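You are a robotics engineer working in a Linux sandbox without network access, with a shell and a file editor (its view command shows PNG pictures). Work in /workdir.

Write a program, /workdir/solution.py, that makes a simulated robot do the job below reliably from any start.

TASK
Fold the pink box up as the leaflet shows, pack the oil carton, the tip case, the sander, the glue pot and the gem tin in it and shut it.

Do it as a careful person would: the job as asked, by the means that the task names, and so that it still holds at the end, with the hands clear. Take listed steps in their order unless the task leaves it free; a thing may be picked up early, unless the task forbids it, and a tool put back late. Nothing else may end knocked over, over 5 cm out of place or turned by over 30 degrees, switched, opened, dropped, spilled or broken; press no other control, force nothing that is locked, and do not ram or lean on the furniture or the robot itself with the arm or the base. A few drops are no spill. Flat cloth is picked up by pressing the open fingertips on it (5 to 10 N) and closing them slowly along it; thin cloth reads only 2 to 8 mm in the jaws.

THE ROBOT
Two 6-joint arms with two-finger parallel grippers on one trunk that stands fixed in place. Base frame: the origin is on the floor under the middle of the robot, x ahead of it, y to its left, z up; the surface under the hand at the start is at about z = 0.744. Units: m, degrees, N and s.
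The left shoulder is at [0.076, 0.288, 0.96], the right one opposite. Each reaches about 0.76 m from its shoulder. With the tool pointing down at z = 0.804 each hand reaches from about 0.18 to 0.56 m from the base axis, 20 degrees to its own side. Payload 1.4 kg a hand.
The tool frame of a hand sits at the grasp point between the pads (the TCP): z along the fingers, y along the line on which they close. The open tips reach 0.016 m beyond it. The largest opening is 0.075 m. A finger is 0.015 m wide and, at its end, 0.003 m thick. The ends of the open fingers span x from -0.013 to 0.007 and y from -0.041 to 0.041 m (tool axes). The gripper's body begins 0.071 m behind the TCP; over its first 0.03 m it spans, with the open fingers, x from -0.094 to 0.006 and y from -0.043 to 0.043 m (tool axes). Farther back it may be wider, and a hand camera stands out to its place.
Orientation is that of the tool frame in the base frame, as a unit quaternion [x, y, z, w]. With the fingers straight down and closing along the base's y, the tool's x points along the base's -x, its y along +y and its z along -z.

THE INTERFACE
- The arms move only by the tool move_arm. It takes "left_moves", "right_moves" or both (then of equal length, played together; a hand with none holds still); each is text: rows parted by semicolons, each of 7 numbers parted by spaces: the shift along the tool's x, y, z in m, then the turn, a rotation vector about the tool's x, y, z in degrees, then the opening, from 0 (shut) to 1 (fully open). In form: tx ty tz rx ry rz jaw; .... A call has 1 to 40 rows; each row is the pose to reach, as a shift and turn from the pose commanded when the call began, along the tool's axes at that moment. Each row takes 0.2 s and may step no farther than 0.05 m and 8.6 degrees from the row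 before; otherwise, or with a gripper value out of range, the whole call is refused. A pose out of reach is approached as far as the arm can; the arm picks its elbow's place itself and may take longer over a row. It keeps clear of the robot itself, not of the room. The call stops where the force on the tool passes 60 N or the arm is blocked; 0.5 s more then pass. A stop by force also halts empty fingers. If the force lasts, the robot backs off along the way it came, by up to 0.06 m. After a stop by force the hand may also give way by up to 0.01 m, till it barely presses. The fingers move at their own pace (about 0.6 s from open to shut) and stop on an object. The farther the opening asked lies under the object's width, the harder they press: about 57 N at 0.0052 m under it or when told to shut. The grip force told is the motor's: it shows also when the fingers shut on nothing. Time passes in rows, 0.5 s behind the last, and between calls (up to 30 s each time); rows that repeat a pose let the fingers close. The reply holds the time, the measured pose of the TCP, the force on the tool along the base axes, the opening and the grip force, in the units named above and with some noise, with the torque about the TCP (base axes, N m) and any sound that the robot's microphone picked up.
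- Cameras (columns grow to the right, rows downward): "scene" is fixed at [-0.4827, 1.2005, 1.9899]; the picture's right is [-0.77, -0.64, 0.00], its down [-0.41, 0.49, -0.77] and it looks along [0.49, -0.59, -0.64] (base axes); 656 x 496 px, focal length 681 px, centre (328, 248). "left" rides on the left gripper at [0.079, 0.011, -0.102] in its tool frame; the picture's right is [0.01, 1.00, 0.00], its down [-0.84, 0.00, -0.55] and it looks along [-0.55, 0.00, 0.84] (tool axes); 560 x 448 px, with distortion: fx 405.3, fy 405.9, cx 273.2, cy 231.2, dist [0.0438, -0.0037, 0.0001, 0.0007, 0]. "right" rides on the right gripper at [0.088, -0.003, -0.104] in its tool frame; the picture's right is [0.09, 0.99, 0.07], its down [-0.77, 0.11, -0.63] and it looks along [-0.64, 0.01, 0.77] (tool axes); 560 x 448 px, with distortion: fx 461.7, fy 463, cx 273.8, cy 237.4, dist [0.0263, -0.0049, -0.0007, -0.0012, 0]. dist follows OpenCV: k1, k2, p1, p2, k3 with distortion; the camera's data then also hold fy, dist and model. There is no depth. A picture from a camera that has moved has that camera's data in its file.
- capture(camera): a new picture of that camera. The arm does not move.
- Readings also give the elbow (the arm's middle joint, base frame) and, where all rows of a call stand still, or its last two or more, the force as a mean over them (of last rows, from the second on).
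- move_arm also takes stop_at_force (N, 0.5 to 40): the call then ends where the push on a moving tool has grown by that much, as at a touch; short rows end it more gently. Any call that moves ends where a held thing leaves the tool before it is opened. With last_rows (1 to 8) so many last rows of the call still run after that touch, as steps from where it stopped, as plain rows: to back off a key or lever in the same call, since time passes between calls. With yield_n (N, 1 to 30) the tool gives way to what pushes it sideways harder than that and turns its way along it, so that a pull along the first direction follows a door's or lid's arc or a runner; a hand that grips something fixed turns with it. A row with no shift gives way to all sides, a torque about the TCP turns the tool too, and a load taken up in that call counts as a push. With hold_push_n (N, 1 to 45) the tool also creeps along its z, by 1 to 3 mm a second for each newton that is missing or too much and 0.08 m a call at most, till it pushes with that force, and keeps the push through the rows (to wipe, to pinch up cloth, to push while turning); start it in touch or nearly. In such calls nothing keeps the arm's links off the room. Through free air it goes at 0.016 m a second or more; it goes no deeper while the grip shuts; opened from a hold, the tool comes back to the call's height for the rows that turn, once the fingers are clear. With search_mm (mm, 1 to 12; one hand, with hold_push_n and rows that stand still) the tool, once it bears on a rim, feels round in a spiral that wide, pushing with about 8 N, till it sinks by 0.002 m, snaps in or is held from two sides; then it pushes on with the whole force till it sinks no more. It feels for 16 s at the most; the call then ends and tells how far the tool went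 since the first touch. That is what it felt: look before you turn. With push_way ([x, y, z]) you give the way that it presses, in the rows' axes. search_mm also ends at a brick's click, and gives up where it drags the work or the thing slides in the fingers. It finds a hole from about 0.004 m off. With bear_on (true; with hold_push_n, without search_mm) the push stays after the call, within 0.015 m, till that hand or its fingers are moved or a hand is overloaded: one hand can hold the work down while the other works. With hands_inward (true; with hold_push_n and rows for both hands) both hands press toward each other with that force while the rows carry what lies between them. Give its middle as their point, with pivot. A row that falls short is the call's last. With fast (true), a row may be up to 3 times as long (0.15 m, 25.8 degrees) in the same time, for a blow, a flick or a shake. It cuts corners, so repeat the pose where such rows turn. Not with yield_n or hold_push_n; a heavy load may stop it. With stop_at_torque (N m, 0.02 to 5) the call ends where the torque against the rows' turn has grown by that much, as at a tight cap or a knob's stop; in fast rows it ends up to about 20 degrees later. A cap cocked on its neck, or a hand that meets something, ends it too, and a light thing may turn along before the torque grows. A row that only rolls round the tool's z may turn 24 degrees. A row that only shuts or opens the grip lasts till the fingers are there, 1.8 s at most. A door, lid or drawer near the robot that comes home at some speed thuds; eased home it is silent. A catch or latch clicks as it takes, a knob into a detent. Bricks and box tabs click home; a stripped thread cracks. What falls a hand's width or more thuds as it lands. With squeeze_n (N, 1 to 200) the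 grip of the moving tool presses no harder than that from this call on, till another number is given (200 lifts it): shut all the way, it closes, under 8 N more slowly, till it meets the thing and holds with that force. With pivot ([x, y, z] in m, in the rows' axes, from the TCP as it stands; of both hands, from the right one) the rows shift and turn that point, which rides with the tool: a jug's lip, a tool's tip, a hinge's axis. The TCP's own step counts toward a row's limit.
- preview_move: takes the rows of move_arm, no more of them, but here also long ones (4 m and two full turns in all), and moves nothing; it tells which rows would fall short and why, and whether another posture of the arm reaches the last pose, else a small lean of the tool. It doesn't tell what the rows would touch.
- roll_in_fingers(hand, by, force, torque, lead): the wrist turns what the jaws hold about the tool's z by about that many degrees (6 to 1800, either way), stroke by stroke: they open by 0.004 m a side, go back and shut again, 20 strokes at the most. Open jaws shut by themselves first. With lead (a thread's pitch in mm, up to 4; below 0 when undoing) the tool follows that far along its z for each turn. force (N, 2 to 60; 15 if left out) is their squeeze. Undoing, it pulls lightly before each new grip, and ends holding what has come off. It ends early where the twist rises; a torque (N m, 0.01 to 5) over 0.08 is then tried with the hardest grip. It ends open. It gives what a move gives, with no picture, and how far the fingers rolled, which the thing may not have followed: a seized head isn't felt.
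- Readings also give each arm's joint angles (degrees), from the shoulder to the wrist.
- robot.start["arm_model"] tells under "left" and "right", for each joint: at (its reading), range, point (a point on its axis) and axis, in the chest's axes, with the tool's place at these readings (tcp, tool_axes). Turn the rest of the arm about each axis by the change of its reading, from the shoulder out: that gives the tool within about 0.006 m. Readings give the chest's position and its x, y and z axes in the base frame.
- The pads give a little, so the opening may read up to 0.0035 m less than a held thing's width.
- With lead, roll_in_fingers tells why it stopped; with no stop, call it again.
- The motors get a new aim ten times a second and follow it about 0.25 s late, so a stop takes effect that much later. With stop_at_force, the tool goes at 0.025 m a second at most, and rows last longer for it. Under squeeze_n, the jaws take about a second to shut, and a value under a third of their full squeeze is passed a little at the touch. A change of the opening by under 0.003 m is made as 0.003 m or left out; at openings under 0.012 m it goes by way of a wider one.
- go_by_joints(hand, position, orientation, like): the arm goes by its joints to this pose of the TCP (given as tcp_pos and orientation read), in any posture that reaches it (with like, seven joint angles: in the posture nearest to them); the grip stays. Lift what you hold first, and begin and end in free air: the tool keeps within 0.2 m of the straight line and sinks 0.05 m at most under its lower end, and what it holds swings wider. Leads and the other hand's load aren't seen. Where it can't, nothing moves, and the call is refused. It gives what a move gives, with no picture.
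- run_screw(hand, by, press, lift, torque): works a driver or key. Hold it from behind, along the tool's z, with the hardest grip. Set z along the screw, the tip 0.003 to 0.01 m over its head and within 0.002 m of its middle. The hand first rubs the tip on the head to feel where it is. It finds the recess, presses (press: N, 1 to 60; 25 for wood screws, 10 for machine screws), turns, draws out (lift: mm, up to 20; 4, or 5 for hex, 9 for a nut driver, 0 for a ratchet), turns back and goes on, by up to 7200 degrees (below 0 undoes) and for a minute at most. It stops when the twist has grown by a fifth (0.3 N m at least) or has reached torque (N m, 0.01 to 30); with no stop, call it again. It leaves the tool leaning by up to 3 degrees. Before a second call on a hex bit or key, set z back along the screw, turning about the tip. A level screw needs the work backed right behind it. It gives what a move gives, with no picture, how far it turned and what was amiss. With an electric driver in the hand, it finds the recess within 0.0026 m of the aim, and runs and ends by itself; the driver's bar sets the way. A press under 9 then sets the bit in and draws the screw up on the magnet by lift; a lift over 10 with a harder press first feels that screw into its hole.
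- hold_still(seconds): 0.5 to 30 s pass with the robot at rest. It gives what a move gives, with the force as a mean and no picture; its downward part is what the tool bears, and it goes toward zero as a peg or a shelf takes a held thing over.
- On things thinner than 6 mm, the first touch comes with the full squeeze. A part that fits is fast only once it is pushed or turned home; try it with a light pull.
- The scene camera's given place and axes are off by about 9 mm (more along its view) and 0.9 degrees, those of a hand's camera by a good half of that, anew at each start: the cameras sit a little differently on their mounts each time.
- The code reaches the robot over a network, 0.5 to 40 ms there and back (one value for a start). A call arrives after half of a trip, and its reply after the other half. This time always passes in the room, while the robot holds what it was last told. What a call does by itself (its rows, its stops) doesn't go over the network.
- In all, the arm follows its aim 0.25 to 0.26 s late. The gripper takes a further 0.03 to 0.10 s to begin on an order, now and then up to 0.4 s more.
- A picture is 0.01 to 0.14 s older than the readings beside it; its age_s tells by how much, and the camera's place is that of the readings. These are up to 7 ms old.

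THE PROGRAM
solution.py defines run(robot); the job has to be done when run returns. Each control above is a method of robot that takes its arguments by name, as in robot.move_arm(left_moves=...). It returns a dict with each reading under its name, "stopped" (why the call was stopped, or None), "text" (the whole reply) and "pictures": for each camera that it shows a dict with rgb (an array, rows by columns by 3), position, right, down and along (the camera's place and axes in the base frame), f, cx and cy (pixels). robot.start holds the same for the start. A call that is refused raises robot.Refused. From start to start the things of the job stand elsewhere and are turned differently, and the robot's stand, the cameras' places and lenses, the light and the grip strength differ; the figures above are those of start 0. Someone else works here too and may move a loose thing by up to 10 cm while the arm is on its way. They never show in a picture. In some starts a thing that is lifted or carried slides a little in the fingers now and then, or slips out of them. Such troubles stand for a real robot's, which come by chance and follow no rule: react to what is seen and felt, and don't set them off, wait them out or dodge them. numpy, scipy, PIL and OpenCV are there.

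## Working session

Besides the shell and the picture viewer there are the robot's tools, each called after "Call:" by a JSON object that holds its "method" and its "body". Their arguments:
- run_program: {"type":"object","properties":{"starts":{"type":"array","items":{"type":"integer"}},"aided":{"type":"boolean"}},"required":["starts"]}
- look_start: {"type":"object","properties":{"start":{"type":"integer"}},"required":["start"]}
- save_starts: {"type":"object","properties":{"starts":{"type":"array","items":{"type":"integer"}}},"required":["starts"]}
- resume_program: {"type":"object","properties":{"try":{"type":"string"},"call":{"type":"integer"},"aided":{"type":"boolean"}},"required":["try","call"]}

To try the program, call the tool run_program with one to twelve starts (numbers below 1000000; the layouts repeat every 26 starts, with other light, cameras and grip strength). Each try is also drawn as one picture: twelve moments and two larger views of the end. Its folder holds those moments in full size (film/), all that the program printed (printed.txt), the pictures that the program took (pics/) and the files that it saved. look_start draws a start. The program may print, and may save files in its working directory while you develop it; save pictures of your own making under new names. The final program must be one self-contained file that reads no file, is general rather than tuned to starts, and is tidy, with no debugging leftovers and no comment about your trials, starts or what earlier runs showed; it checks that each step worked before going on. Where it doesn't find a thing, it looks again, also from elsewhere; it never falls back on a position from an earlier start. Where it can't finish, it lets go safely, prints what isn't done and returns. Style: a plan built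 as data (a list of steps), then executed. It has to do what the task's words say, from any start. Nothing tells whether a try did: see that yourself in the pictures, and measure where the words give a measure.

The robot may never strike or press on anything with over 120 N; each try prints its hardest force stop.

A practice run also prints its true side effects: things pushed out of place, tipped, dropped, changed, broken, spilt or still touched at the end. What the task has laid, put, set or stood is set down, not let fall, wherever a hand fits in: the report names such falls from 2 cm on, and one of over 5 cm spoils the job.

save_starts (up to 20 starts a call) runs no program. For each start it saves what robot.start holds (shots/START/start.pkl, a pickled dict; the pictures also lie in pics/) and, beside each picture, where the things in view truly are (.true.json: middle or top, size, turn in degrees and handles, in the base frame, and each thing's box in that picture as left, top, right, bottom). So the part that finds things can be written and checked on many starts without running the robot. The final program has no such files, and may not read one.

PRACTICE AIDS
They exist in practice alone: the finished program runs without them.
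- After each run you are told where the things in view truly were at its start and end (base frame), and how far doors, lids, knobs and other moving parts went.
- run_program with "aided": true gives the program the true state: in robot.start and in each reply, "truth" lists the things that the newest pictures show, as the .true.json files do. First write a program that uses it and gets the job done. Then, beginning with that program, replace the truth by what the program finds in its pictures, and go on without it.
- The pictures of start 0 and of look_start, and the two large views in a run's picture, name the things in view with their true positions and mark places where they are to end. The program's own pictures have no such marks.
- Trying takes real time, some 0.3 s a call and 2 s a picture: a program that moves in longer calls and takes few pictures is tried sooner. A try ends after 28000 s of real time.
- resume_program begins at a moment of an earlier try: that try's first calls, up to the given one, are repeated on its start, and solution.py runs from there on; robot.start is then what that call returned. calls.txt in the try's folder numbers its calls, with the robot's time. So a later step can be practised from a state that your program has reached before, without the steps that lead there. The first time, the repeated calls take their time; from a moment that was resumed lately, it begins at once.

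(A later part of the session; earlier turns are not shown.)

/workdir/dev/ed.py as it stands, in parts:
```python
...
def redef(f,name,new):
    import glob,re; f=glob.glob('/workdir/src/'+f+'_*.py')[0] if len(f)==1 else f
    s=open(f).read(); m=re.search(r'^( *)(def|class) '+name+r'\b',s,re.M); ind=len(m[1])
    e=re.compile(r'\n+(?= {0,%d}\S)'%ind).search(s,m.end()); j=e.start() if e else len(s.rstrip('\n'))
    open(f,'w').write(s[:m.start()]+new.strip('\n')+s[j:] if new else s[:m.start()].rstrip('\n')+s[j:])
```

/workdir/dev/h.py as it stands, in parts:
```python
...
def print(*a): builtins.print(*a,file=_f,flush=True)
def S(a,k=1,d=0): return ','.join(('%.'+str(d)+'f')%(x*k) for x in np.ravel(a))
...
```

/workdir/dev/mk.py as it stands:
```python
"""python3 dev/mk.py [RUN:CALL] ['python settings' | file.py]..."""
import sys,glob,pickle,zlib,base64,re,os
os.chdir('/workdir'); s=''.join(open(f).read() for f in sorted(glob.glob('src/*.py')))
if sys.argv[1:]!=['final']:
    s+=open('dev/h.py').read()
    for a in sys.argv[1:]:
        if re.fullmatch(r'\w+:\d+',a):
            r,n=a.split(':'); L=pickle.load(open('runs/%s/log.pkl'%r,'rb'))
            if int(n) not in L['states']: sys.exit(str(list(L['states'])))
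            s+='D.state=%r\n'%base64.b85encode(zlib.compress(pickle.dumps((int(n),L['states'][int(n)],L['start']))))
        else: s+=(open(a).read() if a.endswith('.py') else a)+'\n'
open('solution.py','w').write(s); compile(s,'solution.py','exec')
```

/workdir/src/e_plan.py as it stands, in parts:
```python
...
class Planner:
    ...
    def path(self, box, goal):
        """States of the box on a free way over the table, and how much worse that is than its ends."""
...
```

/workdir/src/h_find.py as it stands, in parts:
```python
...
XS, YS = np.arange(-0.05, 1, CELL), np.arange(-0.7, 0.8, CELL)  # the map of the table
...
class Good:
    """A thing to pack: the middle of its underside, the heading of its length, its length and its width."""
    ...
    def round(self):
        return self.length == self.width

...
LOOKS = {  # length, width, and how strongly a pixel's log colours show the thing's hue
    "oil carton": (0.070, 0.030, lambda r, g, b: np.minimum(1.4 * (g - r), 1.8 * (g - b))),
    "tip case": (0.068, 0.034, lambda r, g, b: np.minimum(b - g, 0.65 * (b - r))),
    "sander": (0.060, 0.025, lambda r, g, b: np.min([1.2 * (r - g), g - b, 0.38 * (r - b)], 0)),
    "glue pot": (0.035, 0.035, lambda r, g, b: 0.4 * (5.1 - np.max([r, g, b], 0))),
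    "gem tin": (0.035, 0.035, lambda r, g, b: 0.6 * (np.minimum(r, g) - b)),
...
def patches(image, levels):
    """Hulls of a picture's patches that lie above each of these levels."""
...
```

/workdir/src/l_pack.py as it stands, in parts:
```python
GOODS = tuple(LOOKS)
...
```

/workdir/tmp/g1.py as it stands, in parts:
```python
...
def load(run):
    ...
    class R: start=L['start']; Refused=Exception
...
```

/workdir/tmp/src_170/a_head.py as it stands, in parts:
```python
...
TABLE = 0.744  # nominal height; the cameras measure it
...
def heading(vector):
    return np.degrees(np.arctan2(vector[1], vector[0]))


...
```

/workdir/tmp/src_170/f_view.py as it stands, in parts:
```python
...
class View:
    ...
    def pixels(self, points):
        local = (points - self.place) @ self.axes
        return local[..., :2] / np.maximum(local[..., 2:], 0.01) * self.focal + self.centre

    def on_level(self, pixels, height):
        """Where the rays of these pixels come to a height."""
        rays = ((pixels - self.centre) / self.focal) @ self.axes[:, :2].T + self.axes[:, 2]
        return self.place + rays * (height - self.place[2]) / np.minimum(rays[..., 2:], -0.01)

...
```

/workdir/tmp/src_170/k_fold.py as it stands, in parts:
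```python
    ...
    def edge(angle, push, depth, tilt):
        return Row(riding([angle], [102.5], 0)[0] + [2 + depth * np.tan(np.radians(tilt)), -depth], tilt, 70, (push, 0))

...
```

View /workdir/tmp/a.png

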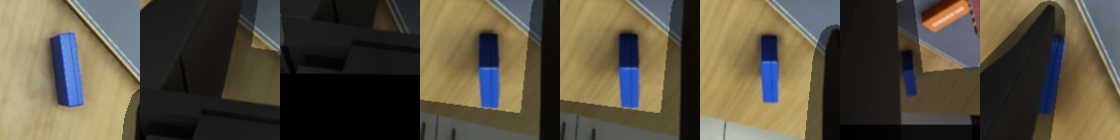

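```bash
cd /workdir && cat src/l_pack.py
```

```text
GOODS = tuple(LOOKS)
HELD = 0.011, 0.045  # least and greatest opening of fingers that hold one
# Places on the floor (mm) that leave room for the fingers, the wings and the flap.
CUBOID_SLOTS = [(29, -41, 0), (29, 37, 0), (-21, 40, 0)]
TIN_SLOTS = [(-21, -21, 0), (-21, -62, 0)]


def free_slots(job, good):
    """The slots that are free, each moved a little away from what has come to lie too near."""
    nudges = np.c_[tuple(grid(range(-16, 17, 2), range(-16, 17, 2), (0,)))]
    places = (np.array(TIN_SLOTS if good.round else CUBOID_SLOTS)[:, None] + nudges) / 1000 + CARD / 2 * Z
    half = np.array([good.width + 0.012, good.length, GOOD]) / 2
    rooms = [([0.064, 0.089, 1] - abs(places) - half).min(2)]
    rooms += [(abs(places - other.origin) - np.ptp(other.corners, axis=0) / 2 - half).max(2) for other in job.packed.values()]
    costs = shortfall(np.array(rooms), 0.008).sum(0) + ((nudges / 40) ** 2).sum(1)
    return np.array([row[cost.argmin()] for row, cost in zip(places, costs) if cost.min() < costs.min() + 1])


def floor_at(job, place):
    place = np.r_[place[:2], job.box.origin[2]]
    on_board, in_box = (block.distance(place) < 0.001 for block in (job.planner.obstacles["board"], job.box.slab("floor")))
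    return job.planner.table + (CARD if in_box else BOARD * on_board)


def in_box_axes(job, good):
    return replace(good, origin=(good.origin - job.box.origin) @ rot(Z, job.box.turn),
                   turn=0 if good.round else good.turn - job.box.turn)


def tick_off(job):
    """Count as packed what lies in the box, clear of where the wings and the flap come down."""
    for name, good in list(job.goods.items()):
        u, v, _ = in_box_axes(job, good).corners.T
        if -0.058 < u.min() and u.max() < 0.08 and abs(v).max() < 0.089:
            job.packed[name] = in_box_axes(job, forget(job, name))


def note(job, goods):
    job.goods |= goods
    job.planner.obstacles |= {name: good.block for name, good in goods.items()}
    return goods


def sight(job, views):
    """Note the unpacked goods that the views show, and return them. On the pink floor, hues can deceive."""
    def possible(name, good):
        if name in job.packed or any(other.near(in_box_axes(job, good)) for other in job.packed.values()):
            return False
        return name in job.carried or job.box.slab("floor").distance(good.origin) > 0.01

    return note(job, {name: good for view in views for name, good in find_goods(view, partial(floor_at, job), job.lost)
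                      if possible(name, good)})


def forget(job, name):
    del job.planner.obstacles[name]
    return job.goods.pop(name)


def seek(job, name, *first):
    """Look for a thing: at the given places, then on and around the board and the box, and if it is lost, all over."""
    board, box = job.planner.obstacles["board"], job.box.origin
    board.high[2] = BOARD  # from now on each thing on it is kept clear of singly
    around = [board.shift + board.turn @ (x, y, 0) for x, y in ((0, 0), (0.13, 0), (-0.13, 0), (0, 0.1), (0, -0.1))]
    afar = np.c_[tuple(grid((0.62, 0.35), (0.1, -0.15, -0.4, 0.3), (box[2],)))] if name in job.lost else ()
    for place, swing in zip((*first, *around, (board.shift + box) / 2, box, *afar), cycle((-30, 10))):
        with suppress(Failed):
            if name in sight(job, job.pictures(sorted([box, place], key=lambda at: -at[1]), swing, 78)[:2]):
                return tick_off(job)
    job.lost.add(name)
    raise Failed(f"the {name} is nowhere to be seen")


def effort(job, good):
    """The cost of the best way to pick a thing up."""
    return min(job.planner.rate(picking(h, good), repeat(job.box), 1)[1][0] for h in HANDS)


def rake(job, name):
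    """Rake a thing to where it is easier to pick up. Tells whether that was worth while."""
    def trouble(by):
        way = good.corners + np.linspace(0.3, 1, 4)[:, None, None] * by
        room = min([block.distance(way).mean(0).min() for block in others], default=1)
        moved = replace(good, origin=good.origin + by)
        return effort(job, moved) + 0.4 * shortfall(room, 0.015) + 50 * on_board * board.distance(moved.origin + 0.3 * by)

    board, now, good = job.planner.obstacles["board"], effort(job, job.goods[name]), forget(job, name)
    on_board = board.distance(good.origin) < 0.001
    others = [other.block for other in job.goods.values()] + ([] if on_board else [board, job.box.slab("floor")])
    length, turn = grid((0.04, 0.07), np.arange(0, 360, 30) + good.turn)
    shifts = length[:, None] * rot(Z, turn)[:, :, 0]
    troubles = np.array([trouble(by) for by in shifts])
    note(job, {name: good})
    strokes = [raking(h, name, good, shifts[k], troubles[k] - troubles.min()) for k in np.argsort(troubles)[:8] for h in HANDS]
    choice = job.cheapest(([job.box] * 5, [stroke, job.viewer(OTHER[stroke.hand], job.box.origin, 5)]) for stroke in strokes)
    if troubles.min() + choice[0] / 2 + 0.3 > now:
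        return False
    hand, way, _ = job.engage(choice)
    forget(job, name)
    job.rig.settle(hand, way[1:])
    seek(job, name, way[3].at)
    return True


def carry(job, hand, aim):
    """Lift a held thing to this aim's height, and take it there."""
    now, aim = job.rig.aim[hand], replace(aim, jaw=0)
    job.rig.move({hand: replace(now.shifted(max(aim.at[2] - now.at[2], 0) * Z), jaw=0)})
    routes = [job.planner.route({hand: aim}, job.box, laden=True) for _ in range(4)]
    for route, price in sorted(routes, key=lambda entry: entry[1]):
        if price < 2 and job.rig.allows(route, {hand: [aim]}):
            return job.rig.travel(route, {hand: aim})
    raise Failed("there is no free way for the load")


def set_down(rig, hand, aim):
    """Lower a held thing till it barely bears, for a carton must not be pressed, and leave it there."""
    aim = replace(aim, jaw=0)
    if rig.settle(hand, [aim.shifted(0.025 * Z), replace(aim.shifted(0.004 * Z), force=-Z)])[2] < -0.008:
        raise Failed("the load has met something on its way down")
    jaw = (rig.gap(hand) + 0.012) / OPENING
    rig.move({hand: [replace(rig.aim[hand], jaw=jaw), replace(aim.shifted(0.08 * Z), jaw=jaw)]}, rows=5)


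@contextmanager
def carrying(job, hand, grasp):
    """If a move fails, put what the hand holds back where it was."""
    try:
        yield
    except Failed:
        for _ in range(3 if job.rig.gap(hand) > HELD[0] else 0):
            with suppress(Failed):
                carry(job, hand, backed(grasp, 0.085))
                set_down(job.rig, hand, grasp)
                break
        raise


def stow(job, name):
    """Take a thing with a light grip, set it down in its slot and see where it lies."""
    def draft(box, hand):
        return [box] * 8, [packing(hand, planned, box, free_slots(job, planned)), job.viewer(OTHER[hand], box.origin, 8)]

    rig, planned = job.rig, job.goods[name]
    hand, way, _ = job.engage(job.stand(draft, (0.34, 0.04, -25)))
    box = job.box
    job.glance()
    forget(job, name)
    if name not in sight(job, [job.eyes.take(hand)]):
        before, job.unseen[name] = job.unseen.get(name), planned
        if not (before and before.near(planned)):
            raise Failed(f"the {name} is not to be seen from close by")
        note(job, {name: planned})  # a look from elsewhere has shown that it does lie here
    good = job.goods[name]
    if not good.near(planned):
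        raise Failed(f"the {name} is not where it was")
    good = replace(forget(job, name), turn=planned.turn + wrap(good.turn - planned.turn, 180))
    _, above, hover, grasp, lifted = (aim.carried(planned, good) for aim in way[:5])
    over, _, laid = way[5:]

    rig.squeeze = 7
    rig.move({hand: above})
    if rig.settle(hand, [hover, grasp])[2] < -0.011:
        raise Failed(f"the fingers do not get down beside the {name}")
    for gap in (good.width - 0.005, 0):  # told to shut at once, the fingers could overshoot and crush it
        rig.move({hand: [replace(rig.aim[hand], jaw=gap / OPENING)] * 6})
    job.expect(hand, *HELD, f"the fingers missed the {name}")
    job.carried.add(name)
    with carrying(job, hand, grasp):
        rig.move({hand: replace(lifted, jaw=0)})
        job.expect(hand, *HELD, f"the {name} has slipped out")
        carry(job, hand, over.carried(box, job.box))
        job.glance()
        rig.move({hand: replace(over.carried(box, job.box), jaw=0)})
        job.expect(hand, *HELD, f"the {name} has slipped out on the way")
        set_down(rig, hand, laid.carried(box, job.box))
    rig.squeeze = 200
    seek(job, name, job.box.origin, laid.at)


def pack(job, name):
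    """A thing that is hard to get at waits for the easier ones, or is raked to a better place."""
    for missing in (other for other in GOODS if other not in job.goods | job.packed):
        with suppress(Failed):
            seek(job, missing)
    if name not in job.packed and job.goods:
        efforts = {other: effort(job, good) for other, good in job.goods.items()}
        first = name if efforts.get(name, 1) < 0.7 else min(efforts, key=efforts.get)
        if efforts[first] < 0.7 or not rake(job, first):
            stow(job, first)
    return name in job.packed
```

```bash
cd /workdir && cat src/h_find.py
```

```text
CELL = 0.004
XS, YS = np.arange(-0.05, 1, CELL), np.arange(-0.7, 0.8, CELL)  # the map of the table
IN_REACH = np.outer(abs(XS - 0.46) < 0.28, abs(YS) < 0.55)


def table_map(views, images, height):
    """Mean of what the views show of a level plane; 0 where none sees it."""
    sums, counts = np.sum([[view.from_above(np.float32(np.nan_to_num(layer) * view.free), XS, YS, height) for layer in (image, 1)]
                           for view, image in zip(views, images)], 0)
    return sums / np.maximum(counts, 1)


def match_outline(votes, outlines, turns, allowed=IN_REACH):
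    """The allowed place and turn at which flat outlines best cover a map's votes, and the mean contrast there."""
    half, found = int(max(np.linalg.norm(o, axis=1).max() for o in outlines) / CELL) + 5, []
    for turn in turns:
        inside = np.zeros((2 * half + 1, 2 * half + 1), np.float32)
        for outline in outlines:
            cv2.fillPoly(inside, [np.int32(((outline @ rot(Z, turn).T)[:, 1::-1] / CELL + half).round())], 1)
        around = cv2.dilate(inside, np.ones((9, 9))) - inside
        score = cv2.filter2D(votes, -1, inside / inside.sum() - around / around.sum()) * allowed
        i, k = np.unravel_index(score.argmax(), score.shape)
        found.append((score[i, k], XS[i], YS[k], turn))
    return max(found)


def find_blank(views, near=None):
    """How well the views show the flat blank, anywhere or near a guess, and where."""
    turns, allowed = range(-180, 180, 4), IN_REACH & (np.hypot(XS[:, None], YS) < 0.65)
    if near:
        turns, allowed = near.turn + np.arange(-10, 11, 2), np.hypot(XS[:, None] - near.origin[0], YS - near.origin[1]) < 0.08
    votes = table_map(views, [view.card for view in views], TABLE)
    score, x, y, turn = match_outline(votes, [panel.outline for panel in PANELS.values()], turns, allowed)
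    return score, Box(np.array([x, y, TABLE + CARD / 2]), turn)


def face_blank(views, blank):
    """The blank's two ends look alike. Returns it the right way round, and as each view shows it."""
    ends = np.vstack([panel.outline for panel in PANELS.values()])[:, 0]
    turned = Box(blank.place("floor", (ends.min() + ends.max()) * X), wrap(blank.turn + 180))
    _, shown, blank = max(((*zip(*(find_blank([view], guess) for view in views)), guess) for guess in (blank, turned)),
                          key=lambda entry: sum(entry[0]))
    return blank, shown


def find_board(views, table):
    """The blue-grey board, as a block as high as the goods on it."""
    images = []
    for view in views:
        blue = view.logs[..., 2] - view.logs[..., 0]
        wood = np.nanpercentile(view.from_above(np.where(view.free, blue, np.nan), XS[90:200], YS[60:280], table), 30)
        images.append(np.clip((blue - wood - 0.3) / 0.15, -1, 1))
    votes, corners = table_map(views, images, table + BOARD) * IN_REACH, np.array([X + Y, Y - X, -X - Y, X - Y])
    (score, x, y, turn), size = max((match_outline(votes, [corners * size], range(0, 180, 3)), size)
                                    for size in ([length, 0.058, 0] for length in (0.138, 0.148, 0.158)))
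    size = np.add(size, [0.003, 0.003, 0])
    return Block(rot(Z, turn), np.array([x, y, table]), -size, size + (BOARD + GOOD) * Z) if score > 0.5 else None


def find_edge(views, box):
    """The table's near edge, where its brightness ends: x ahead of the robot's middle, and slope."""
    images = []
    for view in views:
        red = view.logs[..., 0]
        wood = np.nanmedian(view.from_above(np.where(view.free, red, np.nan), XS[90:200], YS[60:280], box.origin[2]))
        images.append(np.clip((red - wood + 0.45) / 0.1, -1, 1) * (view.render(box) == 0))
    beyond = np.cumsum(table_map(views, images, box.origin[2]), 0)
    ahead, slope = grid(np.arange(0.1, box.origin[0] - 0.07, CELL), np.arange(-0.2, 0.21, 0.02))
    columns = np.flatnonzero(abs(YS - 0.15) < 0.45)
    rows = np.searchsorted(XS, ahead[:, None] + slope[:, None] * YS[columns])
    best = (beyond[rows + 6, columns] - 2 * beyond[rows, columns] + beyond[rows - 6, columns]).sum(1).argmax()
    return ahead[best], slope[best]


def find_towel(views, box):
    """The pink heap to the right of the blank, if there is one."""
    pink = table_map(views, [view.card for view in views], box.origin[2]) > 0.3
    heaps = cv2.findContours(cv2.morphologyEx(np.uint8(pink), cv2.MORPH_OPEN, np.ones((5, 5))),
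                             cv2.RETR_EXTERNAL, cv2.CHAIN_APPROX_SIMPLE)[0]
    for heap in sorted(heaps, key=cv2.contourArea, reverse=True):
        (x, y), size, turn = cv2.minAreaRect(np.float32(np.c_[XS[heap[:, 0, 1]], YS[heap[:, 0, 0]]]))
        if min(size) > 0.08 and x > 0.3 and y < box.origin[1] - 0.15:
            half = np.r_[size, 0] / 2
            return {"towel": Block(rot(Z, turn), np.array([x, y, box.origin[2]]), -half, half + 0.03 * Z)}
    return {}


def find_leaflet(views, table):
    """The leaflet's sheet and foot, found by its three rows of four pink drawings."""
    def contrast(view, turn):
        pixels = view.pixels((spots @ (rot(Z, turn) @ lean).T)[:, None] + places[:, None])
        pink = view.sample(cv2.blur(view.pink, (5, 5)), pixels)
        return (np.clip(pink[0] - np.sort(pink[1:], 0)[2], -0.05, 0.05) * view.sample(view.free, pixels[0])).mean(1)

    places = np.c_[tuple(grid(np.arange(0.38, 0.8, 0.008), np.arange(0.2, 0.85, 0.008), (table,)))]
    lean, (across, up) = rot(Y, 28), grid(0.101 * np.arange(-1.5, 2), [0.048, 0.135, 0.222])
    spots = np.c_[0 * up, across, up] + np.array([0 * Y, 0.05 * Y, -0.05 * Y, 0.045 * Z, -0.045 * Z])[:, None]
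    score, turn = max(((sum(contrast(view, turn) for view in views), turn) for turn in range(-30, 31, 5)),
                      key=lambda entry: entry[0].max())
    if score.max() < 0.015:
        return None
    frame, low, best = rot(Z, turn), np.array([0, -0.21, 0]), score.argmax()
    return {"leaflet": Block(frame @ lean, places[best], low, np.array([0.01, 0.21, 0.3])),
            "leaflet's foot": Block(frame, places[best], low, np.array([0.195, 0.21, 0.01]))}


@dataclass
class Good:
    """A thing to pack: the middle of its underside, the heading of its length, its length and its width."""

    origin: np.ndarray
    turn: float
    length: float
    width: float

    @property
    def round(self):
        return self.length == self.width

    def near(self, other):
        return np.linalg.norm(self.origin - other.origin) < 0.02 and abs(wrap(self.turn - other.turn, 180)) < 15

    @property
    def block(self):
        half = np.array([self.length, self.width, 0]) / 2 * (0.9 if self.round else 1)
        return Block(rot(Z, self.turn), self.origin, -half, half + GOOD * Z)

    @property
    def corners(self):
        block = self.block
        return np.c_[tuple(grid(*zip(block.low, block.high)))] @ block.turn.T + self.origin


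BOARD, GOOD = 0.007, 0.017  # heights of the board and of the goods
LOOKS = {  # length, width, and how strongly a pixel's log colours show the thing's hue
    "oil carton": (0.070, 0.030, lambda r, g, b: np.minimum(1.4 * (g - r), 1.8 * (g - b))),
    "tip case": (0.068, 0.034, lambda r, g, b: np.minimum(b - g, 0.65 * (b - r))),
    "sander": (0.060, 0.025, lambda r, g, b: np.min([1.2 * (r - g), g - b, 0.38 * (r - b)], 0)),
    "glue pot": (0.035, 0.035, lambda r, g, b: 0.4 * (5.1 - np.max([r, g, b], 0))),
    "gem tin": (0.035, 0.035, lambda r, g, b: 0.6 * (np.minimum(r, g) - b)),
}


def patches(image, levels):
    """Hulls of a picture's patches that lie above each of these levels."""
    image = cv2.morphologyEx(image, cv2.MORPH_CLOSE, np.ones((3, 3)))
    for level in levels:
        for contour in cv2.findContours(np.uint8(image > level), cv2.RETR_LIST, cv2.CHAIN_APPROX_SIMPLE)[0]:
            if cv2.contourArea(contour, True) < -300:
                yield cv2.convexHull(contour)[:, 0]


def find_coloured(view, name, floor, upset):
    """A thing's footprint is where its outline, taken at its top and at its foot, overlaps. An upset one may stand on edge."""
    length, width, hue = LOOKS[name]
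    logs = view.logs + 5 * np.maximum(view.logs - np.log(255), 0)  # a clipped colour is brighter than it reads
    shade, found = hue(*logs.transpose(2, 0, 1)) * view.free, []
    for hull in patches(shade, np.geomspace(0.04, 0.6, 24)):
        height = floor(view.on_level(hull.mean(0), TABLE + GOOD))
        area, common = cv2.intersectConvexConvex(*(np.float32(view.on_level(hull, z)[:, :2] * 1000)
                                                   for z in (height + GOOD, height)))
        if area < 500:
            continue
        a, b, c, _ = cv2.boxPoints(cv2.minAreaRect(common)) / 1000
        short, long = sorted((b - a, c - b), key=np.linalg.norm)
        good = Good(np.r_[(a + c) / 2, height], heading(long), np.linalg.norm(long), np.linalg.norm(short))
        if length == width:
            fits, good = width - 0.007 < good.width and good.length < length + 0.007, Good(good.origin, 0, length, width)
        else:
            fits = abs(good.length - length) < 0.013 and (0.011 if upset else width - 0.01) < good.width < width + 0.01
            hull = cv2.convexHull(np.int32(view.pixels(good.corners).round()))
        if fits:
            drawn = cv2.fillConvexPoly(np.zeros_like(view.free), hull, 1)
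            rim, around = drawn > cv2.erode(drawn, np.ones((5, 5))), cv2.dilate(drawn, np.ones((7, 7))) > drawn
            ranks = np.array([10, 15, 20, 30, 45, 60, 80])
            contrast = np.mean(np.percentile(shade[rim], ranks) - np.percentile(shade[around], 100 - ranks))
            if contrast > 0.085 and view.free[around].mean() > 0.8:
                found.append((contrast, good))
    return [(name, good) for _, good in sorted(found, key=lambda pair: pair[0])]


def find_tins(view, floor):
    """The things with a round white label: the glue pot is black around it, the gem tin golden."""
    ring, found = rot(Z, np.arange(0, 360, 10))[:, :, 0], []
    for hull in patches(view.logs.min(2) * view.free, np.arange(4.5, 5.5, 0.08)):
        height = floor(view.on_level(hull.mean(0), TABLE + GOOD))
        label = np.float32(view.on_level(hull, height + GOOD)[:, :2] * 1000)
        middle, radius = cv2.minEnclosingCircle(label)
        roundness, at = cv2.contourArea(label) / (np.pi * radius ** 2), np.r_[np.divide(middle, 1000), height]
        if roundness > 0.87 and 11 < radius < 18:
            rings = view.pixels(at + GOOD * Z + ring * (radius + np.array([-4, 0, 1, 2, 3]))[:, None, None] / 1000)
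            green, blue = (view.sample(view.logs[..., k], rings, 1) for k in (1, 2))
            green, blue = green[1:] - np.median(green[0]), blue[1:] - np.median(blue[0])
            golden, dark = np.percentile((green - blue)[:3].max(0), 60), -np.median(green.min(0))
            if golden + dark > 0.4:
                found.append((roundness, "gem tin" if golden > 0.14 * dark else "glue pot", Good(at, 0, 0.035, 0.035)))
    found.sort(key=lambda entry: entry[0])
    return [(name, good) for k, (_, name, good) in enumerate(found)
            if all(np.linalg.norm(good.origin - better.origin) > 0.02 for *_, better in found[k + 1:])]


def find_goods(view, floor, lost):
    """Names and sightings of things, the best last; floor gives the height on which a thing lies at a place.

    A lost thing may lie on another face, a tin with its label down."""
    names = [name for name, (length, width, _) in LOOKS.items() if length > width or name in lost]
    return [seen for name in names for seen in find_coloured(view, name, floor, name in lost)] + find_tins(view, floor)
```

Call:
{"method": "save_starts", "body": {"starts": [0]}}

```text
shots/0: start.pkl, pics/000_scene.true.json, pics/000_right.true.json, pics/000_left.true.json
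```

```bash
cd /workdir && cat tmp/r3.py; echo ------; cat tmp/g1.py; echo -----; cat tmp/g2.py; echo ----; cat src/j_job.py; cat src/z_run.py
```

```text
import sys; exec(open('/workdir/dev/dry.py').read())
def go(a):
    n,pose,k,h=a
    j=world(n%26); T=truth(n%26)
    j.box=j.box.folded({**dict.fromkeys(PANELS,90),'floor':0,'back wall':48,'lid':43,'flap':65}); j.achieved.add('front wall')
    j.planner.obstacles['board'].high[2]=BOARD
    G={k:Good(np.r_[T[k]['centre'][:2],j.planner.table+BOARD],T[k]['yaw'] if T[k]['size'][0]!=T[k]['size'][1] else 0,*T[k]['size'][:2]) for k in GOODS if k in T}
    note(j,G); g=G[k]
    j.box=j.box.moved(*pose); out=[]
    c,w=next(j.planner.ranking([j.box]*8,[packing(h,g,j.box,free_slots(j,g)),j.viewer(OTHER[h],j.box.origin,8)])); forget(j,k)
    j.rig.aim={x:replace(w[x][4],jaw=0 if x==h else 1) for x in HANDS}; A=j.rig.arm[h]; t=time.time()
    for _ in range(6):
        r,p=j.planner.route({h:replace(w[h][5],jaw=0)},j.box,1); q=r[:,HANDS.index(h)]; P,R=A.forward(q)
        out.append('%.1f z%.0f c%.0f/%.0f'%(p,1000*(P[:,2].max()-j.planner.table),1000*j.planner.clearance(A.balls(q,0),j.box).min(),1000*j.planner.clearance(P[:,None]+Planner.LOAD@np.swapaxes(R,1,2),j.box,radii=.02).min()))
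    print(n,k,' | '.join(out),'%.1fs'%((time.time()-t)/6),flush=True)
import multiprocessing as mp; mp.Pool(2).map(go,[(222,(.361,.1,-20),k,'right') for k in GOODS[:4]]+[(211,(.397,.082,-49),'sander','right'),(231,(.32,.163,-30),'tip case','right')],1)
------
import sys; exec(open('/workdir/dev/dry.py').read())
def load(run):
    L=pickle.load(open('/workdir/runs/%s/log.pkl'%run,'rb')); F={}
    J=[(f,json.load(open(f))) for f in glob.glob('/workdir/runs/%s/pics/*t.json'%run)]; P=np.array([list(d['position'])+list(d['along']) for f,d in J])
    for e in L['log']:
        d=abs(P-np.r_[e['pic']['position'],e['pic']['along']]).max(1)
        if d.min()<2e-4: F[e['n']]=J[d.argmin()][0][:-4]+'png'
    class R: start=L['start']; Refused=Exception
    j=Job(R)
    def view(e):
        for n,o in dict(j=j,rig=j.rig,eyes=j.eyes,planner=j.planner).items(): vars(o).update(fancy(e['state'][n]))
        for h in HANDS: j.rig.arm[h].shift=j.eyes.known[j.eyes.errors(h)][12:15]
        j.rig.reply=e['read']; R.capture=lambda camera:{'pictures':{camera:dict(e['pic'],rgb=np.array(Image.open(F[e['n']]).convert('RGB')))}}
        return j.eyes.take(e['h'])
    return j,[e for e in L['log'] if e['n'] in F and e['h'] in F[e['n']]],view
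if __name__=='__main__' and sys.argv[0].endswith('g1.py'):
    T=[]
    for s in (221,224,227,229):
        j,E,view=load('172_start%d'%s); tr=truth(s%26)
        for k in [k for k in GOODS[3:] if k in tr]:
            c=np.array(tr[k]['centre']); C=[]
            for e in E:
                p=e['pic']; d=c-p['position']; r=np.linalg.norm(d)
                if e['step'] not in GOODS+('lid',) and e['h']!='scene' and d@p['along']/r>.87 and d@p['down']<-.0: C.append((r+.5*-d[2]/r,e['n'],e))
            for *_,e in sorted(C)[:2]:
                v=view(e); x,y=v.pixels(c); w=int(.036*v.focal[0]/v.depths(c)); T.append(cv2.resize(cv2.getRectSubPix(v.rgb,(2*w,2*w),(float(x),float(y))),(140,140),interpolation=cv2.INTER_CUBIC))
    T+=[T[0]*0]*(-len(T)%8); Image.fromarray(np.vstack([np.hstack(T[k:k+8]) for k in range(0,len(T),8)])).save('/workdir/tmp/a.png')
-----
exec(open('/workdir/tmp/g1.py').read())
def go(s):
    j,E,view=load('172_start%d'%s); R={k:[] for k in GOODS}; E=[e for e in E if e['step'] in GOODS and e['h']!='scene'][:44]
    for e in E:
        v=view(e)
        for k in GOODS:
            f=find_coloured(v,k,partial(floor_at,j),True)
            if f and (k in GOODS[3:] or f[-1][1].width<LOOKS[k][1]-.01): g=f[-1][1]; R[k].append(S(g.origin[:2],100)+('' if g.round else ' %s/%.0f #%d'%(S([g.length,g.width],1000),g.turn%180,e['n'])))
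    from collections import Counter
    print(s,len(E),{k:dict(Counter(v)) for k,v in R.items() if v},flush=True)
import multiprocessing as mp; mp.Pool(2).map(go,[221,222,224,227,229,233],1)
----


class Job:
    """What is known of the work, and the doings that all steps share."""

    def __init__(self, robot):
        self.rig = Rig(robot)
        self.eyes, self.planner = Eyes(self.rig), Planner(self.rig)
        self.box = Box(np.array([0.4, 0.15, TABLE]), 0)  # where to look first
        self.goods = {}  # where each thing to pack was last seen
        self.unseen = {}  # where a close look has failed to show a thing
        self.lost = set()  # things that a whole search has failed to find
        self.carried = set()  # things that a hand has held, and that may so be in the box
        self.packed = {}  # where each packed thing lies, in the box's own axes
        self.begun = []  # hands and joint angles with which the latest move began
        self.achieved = set()

    @property
    def loose(self):
        """The creases that are bent, and not locked by the front wall's tabs."""
        locked = LOCKED if "front wall" in self.achieved else ()
        return [name for name, angle in self.box.angles.items() if abs(angle) > 3 and name not in locked]

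    def choose(self, boxes, strokes):
        """Cost, route and ways of the best pair of candidates that the robot's own check allows."""
        for cost, ways in islice(self.planner.ranking(boxes, strokes), 7):
            route, price = self.planner.route({h: way[0] for h, way in ways.items()}, boxes[0])
            if price < 2 and all(self.rig.allows(route, ways, spare) for spare in (0.005, 0)):
                return cost, route, ways
        return np.inf, None, None

    def engage(self, choice):
        """Bring the hands to the beginnings of the chosen ways."""
        _, route, ways = choice
        if not ways:
            raise Failed("the hands find no room")
        self.begun = list(zip(HANDS, route[-1]))
        self.rig.travel(route, {h: way[0] for h, way in ways.items()})
        return next(iter(ways)), *ways.values()

    def cheapest(self, drafts):
        return min((self.choose(*draft) for draft in drafts), key=lambda choice: choice[0])

    def viewer(self, hand, target, count=1, swing=0, dip=60):
        return viewing(hand, self.eyes.mount[hand], target, swing - 50 * SIGN[hand], count, dip)

    def pictures(self, targets, swing=0, dip=60):
        self.engage(self.choose([self.box], [self.viewer(h, target, 1, swing, dip) for h, target in zip(HANDS, targets)]))
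        return [self.eyes.take(camera) for camera in Eyes.CAMERAS]

    def adopt(self, box, share):
        if share > Eyes.ENOUGH:
            self.box, self.planner.table = box, box.origin[2] - CARD / 2
        return share > Eyes.ENOUGH

    def look(self, *creases):
        """Find the box's place and the angles of these creases, from elsewhere if need be."""
        best = 0
        for swing, wanted in ((0, 0.7), (30, Eyes.SURE), (-30, Eyes.ENOUGH)):
            middles = [self.box.place(name, PANELS[name].outline.mean(0)) for name in creases]
            targets, views = [np.mean([self.box.rim.mean(0), *middles * 3], 0)] * 2, []
            if "inner wall" in creases:  # which may stand edge-on to the usual views
                views += self.pictures(targets, 20 - swing, 38)
            views += self.pictures(targets, swing)
            box = self.eyes.search(views, self.eyes.relocate(views[-3:], self.box) if swing else self.box, creases)
            box, share = self.eyes.fit(views, box, sorted({*creases, *self.loose}))
            if share > best - 0.05 and self.adopt(box, share):
                best = max(best, share)
            if best > wanted:
                return
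        raise Failed("the box is not to be made out")

    def glance(self, *creases):
        """Follow a small shift of the box and the folding of these creases, with the hands where they are."""
        views, box = [self.eyes.take(camera) for camera in Eyes.CAMERAS], self.box
        for name in creases:
            box = self.eyes.scan(views, box, name)
        if not self.adopt(*self.eyes.fit(views, box, sorted({*creases, *self.loose}), (20, 12, 8, 5, 3))):
            raise Failed("the box is not where it was")
        if np.abs(self.box.rim - box.rim).max() > 0.04:
            raise Failed("the box has moved")

    def stand(self, draft, station):
        """Choose how to do a move. If it can't be done well here, first shift the box toward the station."""
        choice = self.cheapest(draft(self.box, h) for h in HANDS)
        here = np.r_[self.box.origin[:2], self.box.turn]
        least, goal = choice[0] + self.planner.overhang(here) + min(self.planner.crowding(self.box, here), 1) - 0.5, None
        for count, box in enumerate(self.planner.stations(self.box, station) if least > 0.5 else ()):
            cost = self.cheapest(draft(box, h) for h in HANDS)[0]
            if cost < least:
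                least, goal = cost, box
            if least < 0.6 + 0.1 * count:
                break
        if goal:
            self.shift(goal)
            return self.cheapest(draft(self.box, h) for h in HANDS * 2)
        return choice

    def shift(self, goal):
        """Move the box: by a side if one stands, else with fingertips on its floor."""
        path = self.planner.path(self.box, goal)[0]
        boxes = [path[0]] * 2 + path + [path[-1]] * 2
        strokes = [gripping(h, boxes, side_grip(side), [0.45] * 2 + [0] * len(path) + [0.45] * 2)
                   for h in HANDS for side in self.box.standing]
        hand, way, _ = self.engage(self.cheapest(
            (boxes, [stroke, self.viewer(OTHER[stroke.hand], self.box.origin, len(boxes))])
            for stroke in strokes or [sliding(h, boxes) for h in HANDS]))
        self.rig.move({hand: way[1:3]}, rows=4)
        self.rig.move({hand: [aim.shifted(0.004 * Z) if strokes else aim for aim in way[2:-2]]}, 0.06)
        self.rig.move({hand: way[-3:]}, rows=3)
        self.box = goal
        self.look()

    @contextmanager
    def holding(self, draft, station):
        """One hand holds the box while the other does a move. Gives that hand, its way and the holder's.

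        The draft makes the box's states and both hands' strokes from a box and the working hand."""
        hand, way, hold = self.engage(self.stand(draft, station))
        planned = self.box
        self.rig.move({OTHER[hand]: hold[1:4]}, 0.06, 4)
        self.glance()
        way, hold = ([aim.carried(planned, self.box) for aim in aims] for aims in (way, hold))
        yield hand, way, hold
        self.rig.move({OTHER[hand]: hold[2::-1]}, rows=3)

    def let_go(self):
        """Open what grips and draw both hands back along their fingers."""
        rig = self.rig
        rig.relax()
        rig.squeeze, top = 200, self.box.rim[:, 2].max() + 0.03
        opened = {h: replace(aim, jaw=min(1, aim.jaw + 0.25)) for h, aim in rig.aim.items()}
        with suppress(Failed):
            rig.move(opened, rows=3)
            rig.move({h: backed(aim, 0.06 * (aim.at[2] < top)) for h, aim in opened.items()})
        rig.relax()

    def expect(self, hand, least, most, complaint):
        if not least < self.rig.gap(hand) < most:
            raise Failed(complaint)

    def recover(self, subject):
        """Let go, and see what has become of the box before the hands go elsewhere."""
        self.planner.shunned += self.begun
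        self.let_go()
        creases = [name for name in PANELS if name in subject]
        for chain in (FRONT, BACK):
            if any(chain[0] in lineage(name) for name in creases):
                creases = dict.fromkeys((*chain, *creases))
        for see in (self.glance, self.look) if "blank" in self.achieved else ():
            with suppress(Failed):
                see(*creases)


@dataclass
class Step:
    """An attempt on a subject; it is repeated until it reports that it has worked."""

    title: str
    attempt: callable
    subject: str
    tries: int = 7


PLAN = [
    Step("find the", survey, "blank"),
    Step("fold up the", fold_sides, "left side and right side", 16),
    *(Step("fold in the", fold_ear, f"{side} {end} ear") for side in HANDS[::-1] for end in ("front", "back")),
    Step("fold and lock the", fold_front, "front wall"),
    Step("raise the", fold_back, "back wall"),
    *(Step("fold in the", fold_wing, f"{side} wing") for side in HANDS),
    Step("fold in the", fold_flap, "flap"),
    *(Step("pack the", pack, name, 16) for name in GOODS),
    Step("shut the", shut_lid, "lid"),
]


def carry_out(job, step):
    job.planner.shunned.clear()
    for _ in range(step.tries):
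        try:
            if step.subject in job.achieved or step.attempt(job, step.subject):
                job.achieved.add(step.subject)
                return True
        except (Failed, job.rig.robot.Refused) as trouble:
            print(f"{step.subject}: {trouble}")
            job.recover(step.subject)
    return False


def run(robot):
    job = Job(robot)
    for number, step in enumerate(PLAN):
        if not carry_out(job, step):
            job.let_go()
            print("Not done:", "; ".join(f"{step.title} {step.subject}" for step in PLAN[number:]))
            return
    print("The box is folded, packed and shut.")
```

```bash
cd /workdir && head -30 src/a_head.py; grep -n "GOOD\b" src/*.py | cut -c1-170; sed -n '/^def picking/,/^def [a-oq-z]/p' src/i_strokes.py; sed -n '/^def raking/,/^$/p' src/i_strokes.py; sed -n '/^def packing/,/^$/p' src/i_strokes.py; cat dev/ed.py
```

```text
"""Fold the pink mailer box as its leaflet shows, pack the five goods and shut the lid."""
import re
from contextlib import contextmanager, suppress
from copy import copy
from dataclasses import dataclass, field, replace
from functools import cached_property, partial
from itertools import cycle, islice, repeat

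import cv2
import numpy as np
from scipy.linalg import block_diag
from scipy.ndimage import map_coordinates
from scipy.optimize import approx_fprime, least_squares
from scipy.spatial.transform import Rotation

HANDS = ("left", "right")
OTHER = {"left": "right", "right": "left"}
SIGN = {"left": 1, "right": -1}
X, Y, Z = np.eye(3)
DOWN = np.diag([-1.0, 1.0, -1.0])
TIP = np.array([-0.003, 0.0, 0.016])  # middle of the fingertips, tool axes
OPENING = 0.075
TABLE = 0.744  # nominal height; the cameras measure it


class Failed(Exception):
    """A step could not be brought to its end."""


def rot(axis, degrees):
src/h_find.py:59:    return Block(rot(Z, turn), np.array([x, y, table]), -size, size + (BOARD + GOOD) * Z) if score > 0.5 else None
src/h_find.py:128:        return Block(rot(Z, self.turn), self.origin, -half, half + GOOD * Z)
src/h_find.py:136:BOARD, GOOD = 0.007, 0.017  # heights of the board and of the goods
src/h_find.py:161:        height = floor(view.on_level(hull.mean(0), TABLE + GOOD))
src/h_find.py:163:                                                   for z in (height + GOOD, height)))
src/h_find.py:188:        height = floor(view.on_level(hull.mean(0), TABLE + GOOD))
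src/h_find.py:189:        label = np.float32(view.on_level(hull, height + GOOD)[:, :2] * 1000)
src/h_find.py:193:            rings = view.pixels(at + GOOD * Z + ring * (radius + np.array([-4, 0, 1, 2, 3]))[:, None, None] / 1000)
src/l_pack.py:14:    half = np.array([good.width + 0.012, good.length, GOOD]) / 2
def picking(hand, good):
    """Open fingers come down astride a thing. From their first place the camera sees it."""
    choices = (range(0, 360, 20), (0,), (0,)) if good.round else ((0, 180), range(-12, 13, 6), (0, -12, 12))
    turn, roll, along, aside, lean = grid(*choices, (0, -4, 4), range(-20, 31, 10))
    frame, local = rot(Z, good.turn + turn), np.c_[along, aside, 9 + abs(roll) / 3 + abs(lean) / 10] / 1000
    aim = Aim(good.origin + np.einsum("nij,nj->ni", frame, local), frame @ rot(X, roll) @ rot(Y, lean) @ DOWN,
              (good.width + 0.019) / OPENING, point=TIP - [0.001, 0, 0.006])
    aims = [replace(aim.shifted(aim.axes @ [0.025, 0, -0.07]), jaw=1), aim.shifted(0.04 * Z), aim.shifted(0.022 * Z), aim]
    return Stroke(hand, aims, (lean / 100) ** 2 + (roll / 14) ** 2 + (along / 45) ** 2 + (aside / 15) ** 2, ("board", "floor"))


def packing(hand, good, box, slots):
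    """Pick a thing up, lift it over the walls and lower it into one of these slots."""
    pick = picking(hand, good)
    index, slot, flip, tilt = grid(range(len(pick.cost)), range(len(slots)), (0, 180), (0, -10, 10))
    aims, frame = [aim.pick(index) for aim in pick.aims], rot(Z, box.turn)
    grasp = aims[-1]
    turn = rot(Z, flip - heading(grasp.axes[..., 1].T))
    held = np.einsum("nij,nj->ni", turn, grasp.at - 0.005 * grasp.axes[..., 0] - good.origin) * (1 - X)
    laid = Aim(box.place("floor", slots[slot] + held), frame @ turn @ grasp.axes @ rot(Y, tilt),
               (good.width + 0.012) / OPENING, point=grasp.point)
    aims += [backed(grasp, 0.085), laid.shifted(0.08 * Z), laid.shifted(0.025 * Z), laid]
    return replace(pick, aims=aims, cost=pick.cost[index] + (tilt / 18) ** 2)


def raking(hand, name, good, by, cost):
def raking(hand, name, good, by, cost):
    """Shut fingertips come down behind a thing and draw it along."""
    azimuth, tilt, roll = grid(range(-60, 61, 10), range(10, 61, 5), range(-90, 91, 15))
    behind = ((good.origin - good.corners) @ unit(by)).max() + 0.026
    aim = Aim(good.origin - behind * unit(by) + 0.008 * Z, attitude(heading(-by) + azimuth, tilt, roll))
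    end = aim.shifted(by + 0.008 * unit(by))
    return Stroke(hand, [backed(aim.shifted(0.03 * Z), 0.04), aim.shifted(0.02 * Z), aim, end, end.shifted(0.05 * Z)],
                  cost + (tilt / 60) ** 2 + (azimuth / 150) ** 2, ("board", name))

def packing(hand, good, box, slots):
    """Pick a thing up, lift it over the walls and lower it into one of these slots."""
    pick = picking(hand, good)
    index, slot, flip, tilt = grid(range(len(pick.cost)), range(len(slots)), (0, 180), (0, -10, 10))
    aims, frame = [aim.pick(index) for aim in pick.aims], rot(Z, box.turn)
    grasp = aims[-1]
    turn = rot(Z, flip - heading(grasp.axes[..., 1].T))
    held = np.einsum("nij,nj->ni", turn, grasp.at - 0.005 * grasp.axes[..., 0] - good.origin) * (1 - X)
    laid = Aim(box.place("floor", slots[slot] + held), frame @ turn @ grasp.axes @ rot(Y, tilt),
               (good.width + 0.012) / OPENING, point=grasp.point)
    aims += [backed(grasp, 0.085), laid.shifted(0.08 * Z), laid.shifted(0.025 * Z), laid]
    return replace(pick, aims=aims, cost=pick.cost[index] + (tilt / 18) ** 2)

def sub(f,a,b):
    import glob; f=glob.glob('/workdir/src/'+f+'_*.py')[0] if len(f)==1 else f
    s=open(f).read(); assert s.count(a)==1,(f,a,s.count(a)); open(f,'w').write(s.replace(a,b))
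def redef(f,name,new):
    import glob,re; f=glob.glob('/workdir/src/'+f+'_*.py')[0] if len(f)==1 else f
    s=open(f).read(); m=re.search(r'^( *)(def|class) '+name+r'\b',s,re.M); ind=len(m[1])
    e=re.compile(r'\n+(?= {0,%d}\S)'%ind).search(s,m.end()); j=e.start() if e else len(s.rstrip('\n'))
    open(f,'w').write(s[:m.start()]+new.strip('\n')+s[j:] if new else s[:m.start()].rstrip('\n')+s[j:])
```

```bash
cd /workdir && cp -r src tmp/src_173pre && python3 - <<'E'
import sys; sys.path.insert(0,'dev'); from ed import *
sub('h','''BOARD, GOOD = 0.007, 0.017  # heights of the board and of the goods
LOOKS''','LOOKS')
sub('h','''IN_REACH = np.outer(abs(XS - 0.46) < 0.28, abs(YS) < 0.55)
''','''IN_REACH = np.outer(abs(XS - 0.46) < 0.28, abs(YS) < 0.55)
BOARD, GOOD = 0.007, 0.017  # heights of the board and of the goods
''')
sub('h','''the heading of its length, its length and its width."""''','''the heading of its length, and its sizes."""''')
sub('h','''    width: float

''','''    width: float
    height: float = GOOD

''')
sub('h','-half, half + GOOD * Z)','-half, half + self.height * Z)')
sub('a','cycle, islice, repeat','cycle, islice, product, repeat')
redef('h','find_coloured','''
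def find_coloured(view, name, floor, upset):
    """A thing's footprint is where its outline, taken at its top and at its foot, overlaps. An upset one may stand on edge."""
    length, breadth, hue = LOOKS[name]
    postures = [(breadth, GOOD), (GOOD, breadth)] if upset and length > breadth else [(breadth, GOOD)]
    logs = view.logs + 5 * np.maximum(view.logs - np.log(255), 0)  # a clipped colour is brighter than it reads
    shade, found = hue(*logs.transpose(2, 0, 1)) * view.free, []
    for hull, (width, height) in product(patches(shade, np.geomspace(0.04, 0.6, 24)), postures):
        foot = floor(view.on_level(hull.mean(0), TABLE + GOOD))
        area, common = cv2.intersectConvexConvex(*(np.float32(view.on_level(hull, z)[:, :2] * 1000)
                                                   for z in (foot + height, foot)))
        if area < 500:
            continue
        a, b, c, _ = cv2.boxPoints(cv2.minAreaRect(common)) / 1000
        short, long = sorted((b - a, c - b), key=np.linalg.norm)
        good = Good(np.r_[(a + c) / 2, foot], heading(long), np.linalg.norm(long), np.linalg.norm(short), height)
        if length == width:
            fits, good = width - 0.007 < good.width and good.length < length + 0.007, Good(good.origin, 0, length, width)
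        else:
            fits = abs(good.length - length) < 0.013 and abs(good.width - width) < min(0.01, 0.4 * width)
            hull = cv2.convexHull(np.int32(view.pixels(good.corners).round()))
        if fits:
            drawn = cv2.fillConvexPoly(np.zeros_like(view.free), hull, 1)
            rim, around = drawn > cv2.erode(drawn, np.ones((5, 5))), cv2.dilate(drawn, np.ones((7, 7))) > drawn
            ranks = np.array([10, 15, 20, 30, 45, 60, 80])
            contrast = np.mean(np.percentile(shade[rim], ranks) - np.percentile(shade[around], 100 - ranks))
            if contrast > 0.085 and view.free[around].mean() > 0.8:
                found.append((contrast, good))
    return [(name, good) for _, good in sorted(found, key=lambda pair: pair[0])]
''')
E
python3 dev/mk.py '' ; cat > tmp/g2.py <<'E'
exec(open('/workdir/tmp/g1.py').read())
def go(s):
    j,E,view=load('172_start%d'%s); R={k:[] for k in GOODS}; E=[e for e in E if e['step'] in GOODS and e['h']!='scene'][:44]
    for e in E:
        v=view(e)
        for k in GOODS[:3]:
            f=find_coloured(v,k,partial(floor_at,j),True)
            if f and (f[-1][1].height>GOOD or (s==221 and k=='tip case')): g=f[-1][1]; R[k].append(S(g.origin[:2],1000)+' %s/%.0f #%d'%(S([g.length,g.width,g.height],1000),g.turn%180,e['n']))
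    print(s,len(E),{k:v for k,v in R.items() if v},flush=True)
import multiprocessing as mp; mp.Pool(2).map(go,[221,222,224,227],1)
E
time python3 tmp/g2.py
```

```text
222 44 {'sander': ['380,-251 62,24,25/76 #678']}
221 44 {'tip case': ['530,-164 63,31,17/47 #794', '529,-162 62,30,17/47 #800', '529,-162 62,30,17/47 #802', '528,-163 58,31,17/47 #830', '528,-163 58,31,17/47 #832', '489,-247 63,10,34/111 #881', '487,-246 63,12,34/111 #887', '490,-246 55,13,34/112 #913', '490,-246 55,13,34/112 #915', '489,-243 56,13,34/112 #923'], 'sander': ['496,-110 57,24,25/56 #935']}
227 44 {}
224 44 {'oil carton': ['362,132 66,20,30/38 #748', '364,101 64,18,30/48 #857'], 'sander': ['405,-115 54,23,25/5 #687', '405,-115 54,23,25/6 #693', '381,192 54,21,25/49 #867', '383,193 52,23,25/50 #868', '380,194 54,17,25/49 #875', '380,194 53,16,25/49 #888', '381,192 54,21,25/49 #898', '381,195 53,15,25/49 #904', '381,192 54,22,25/49 #927']}
real	0m11.851s
user	0m20.806s
sys	0m1.376s
```

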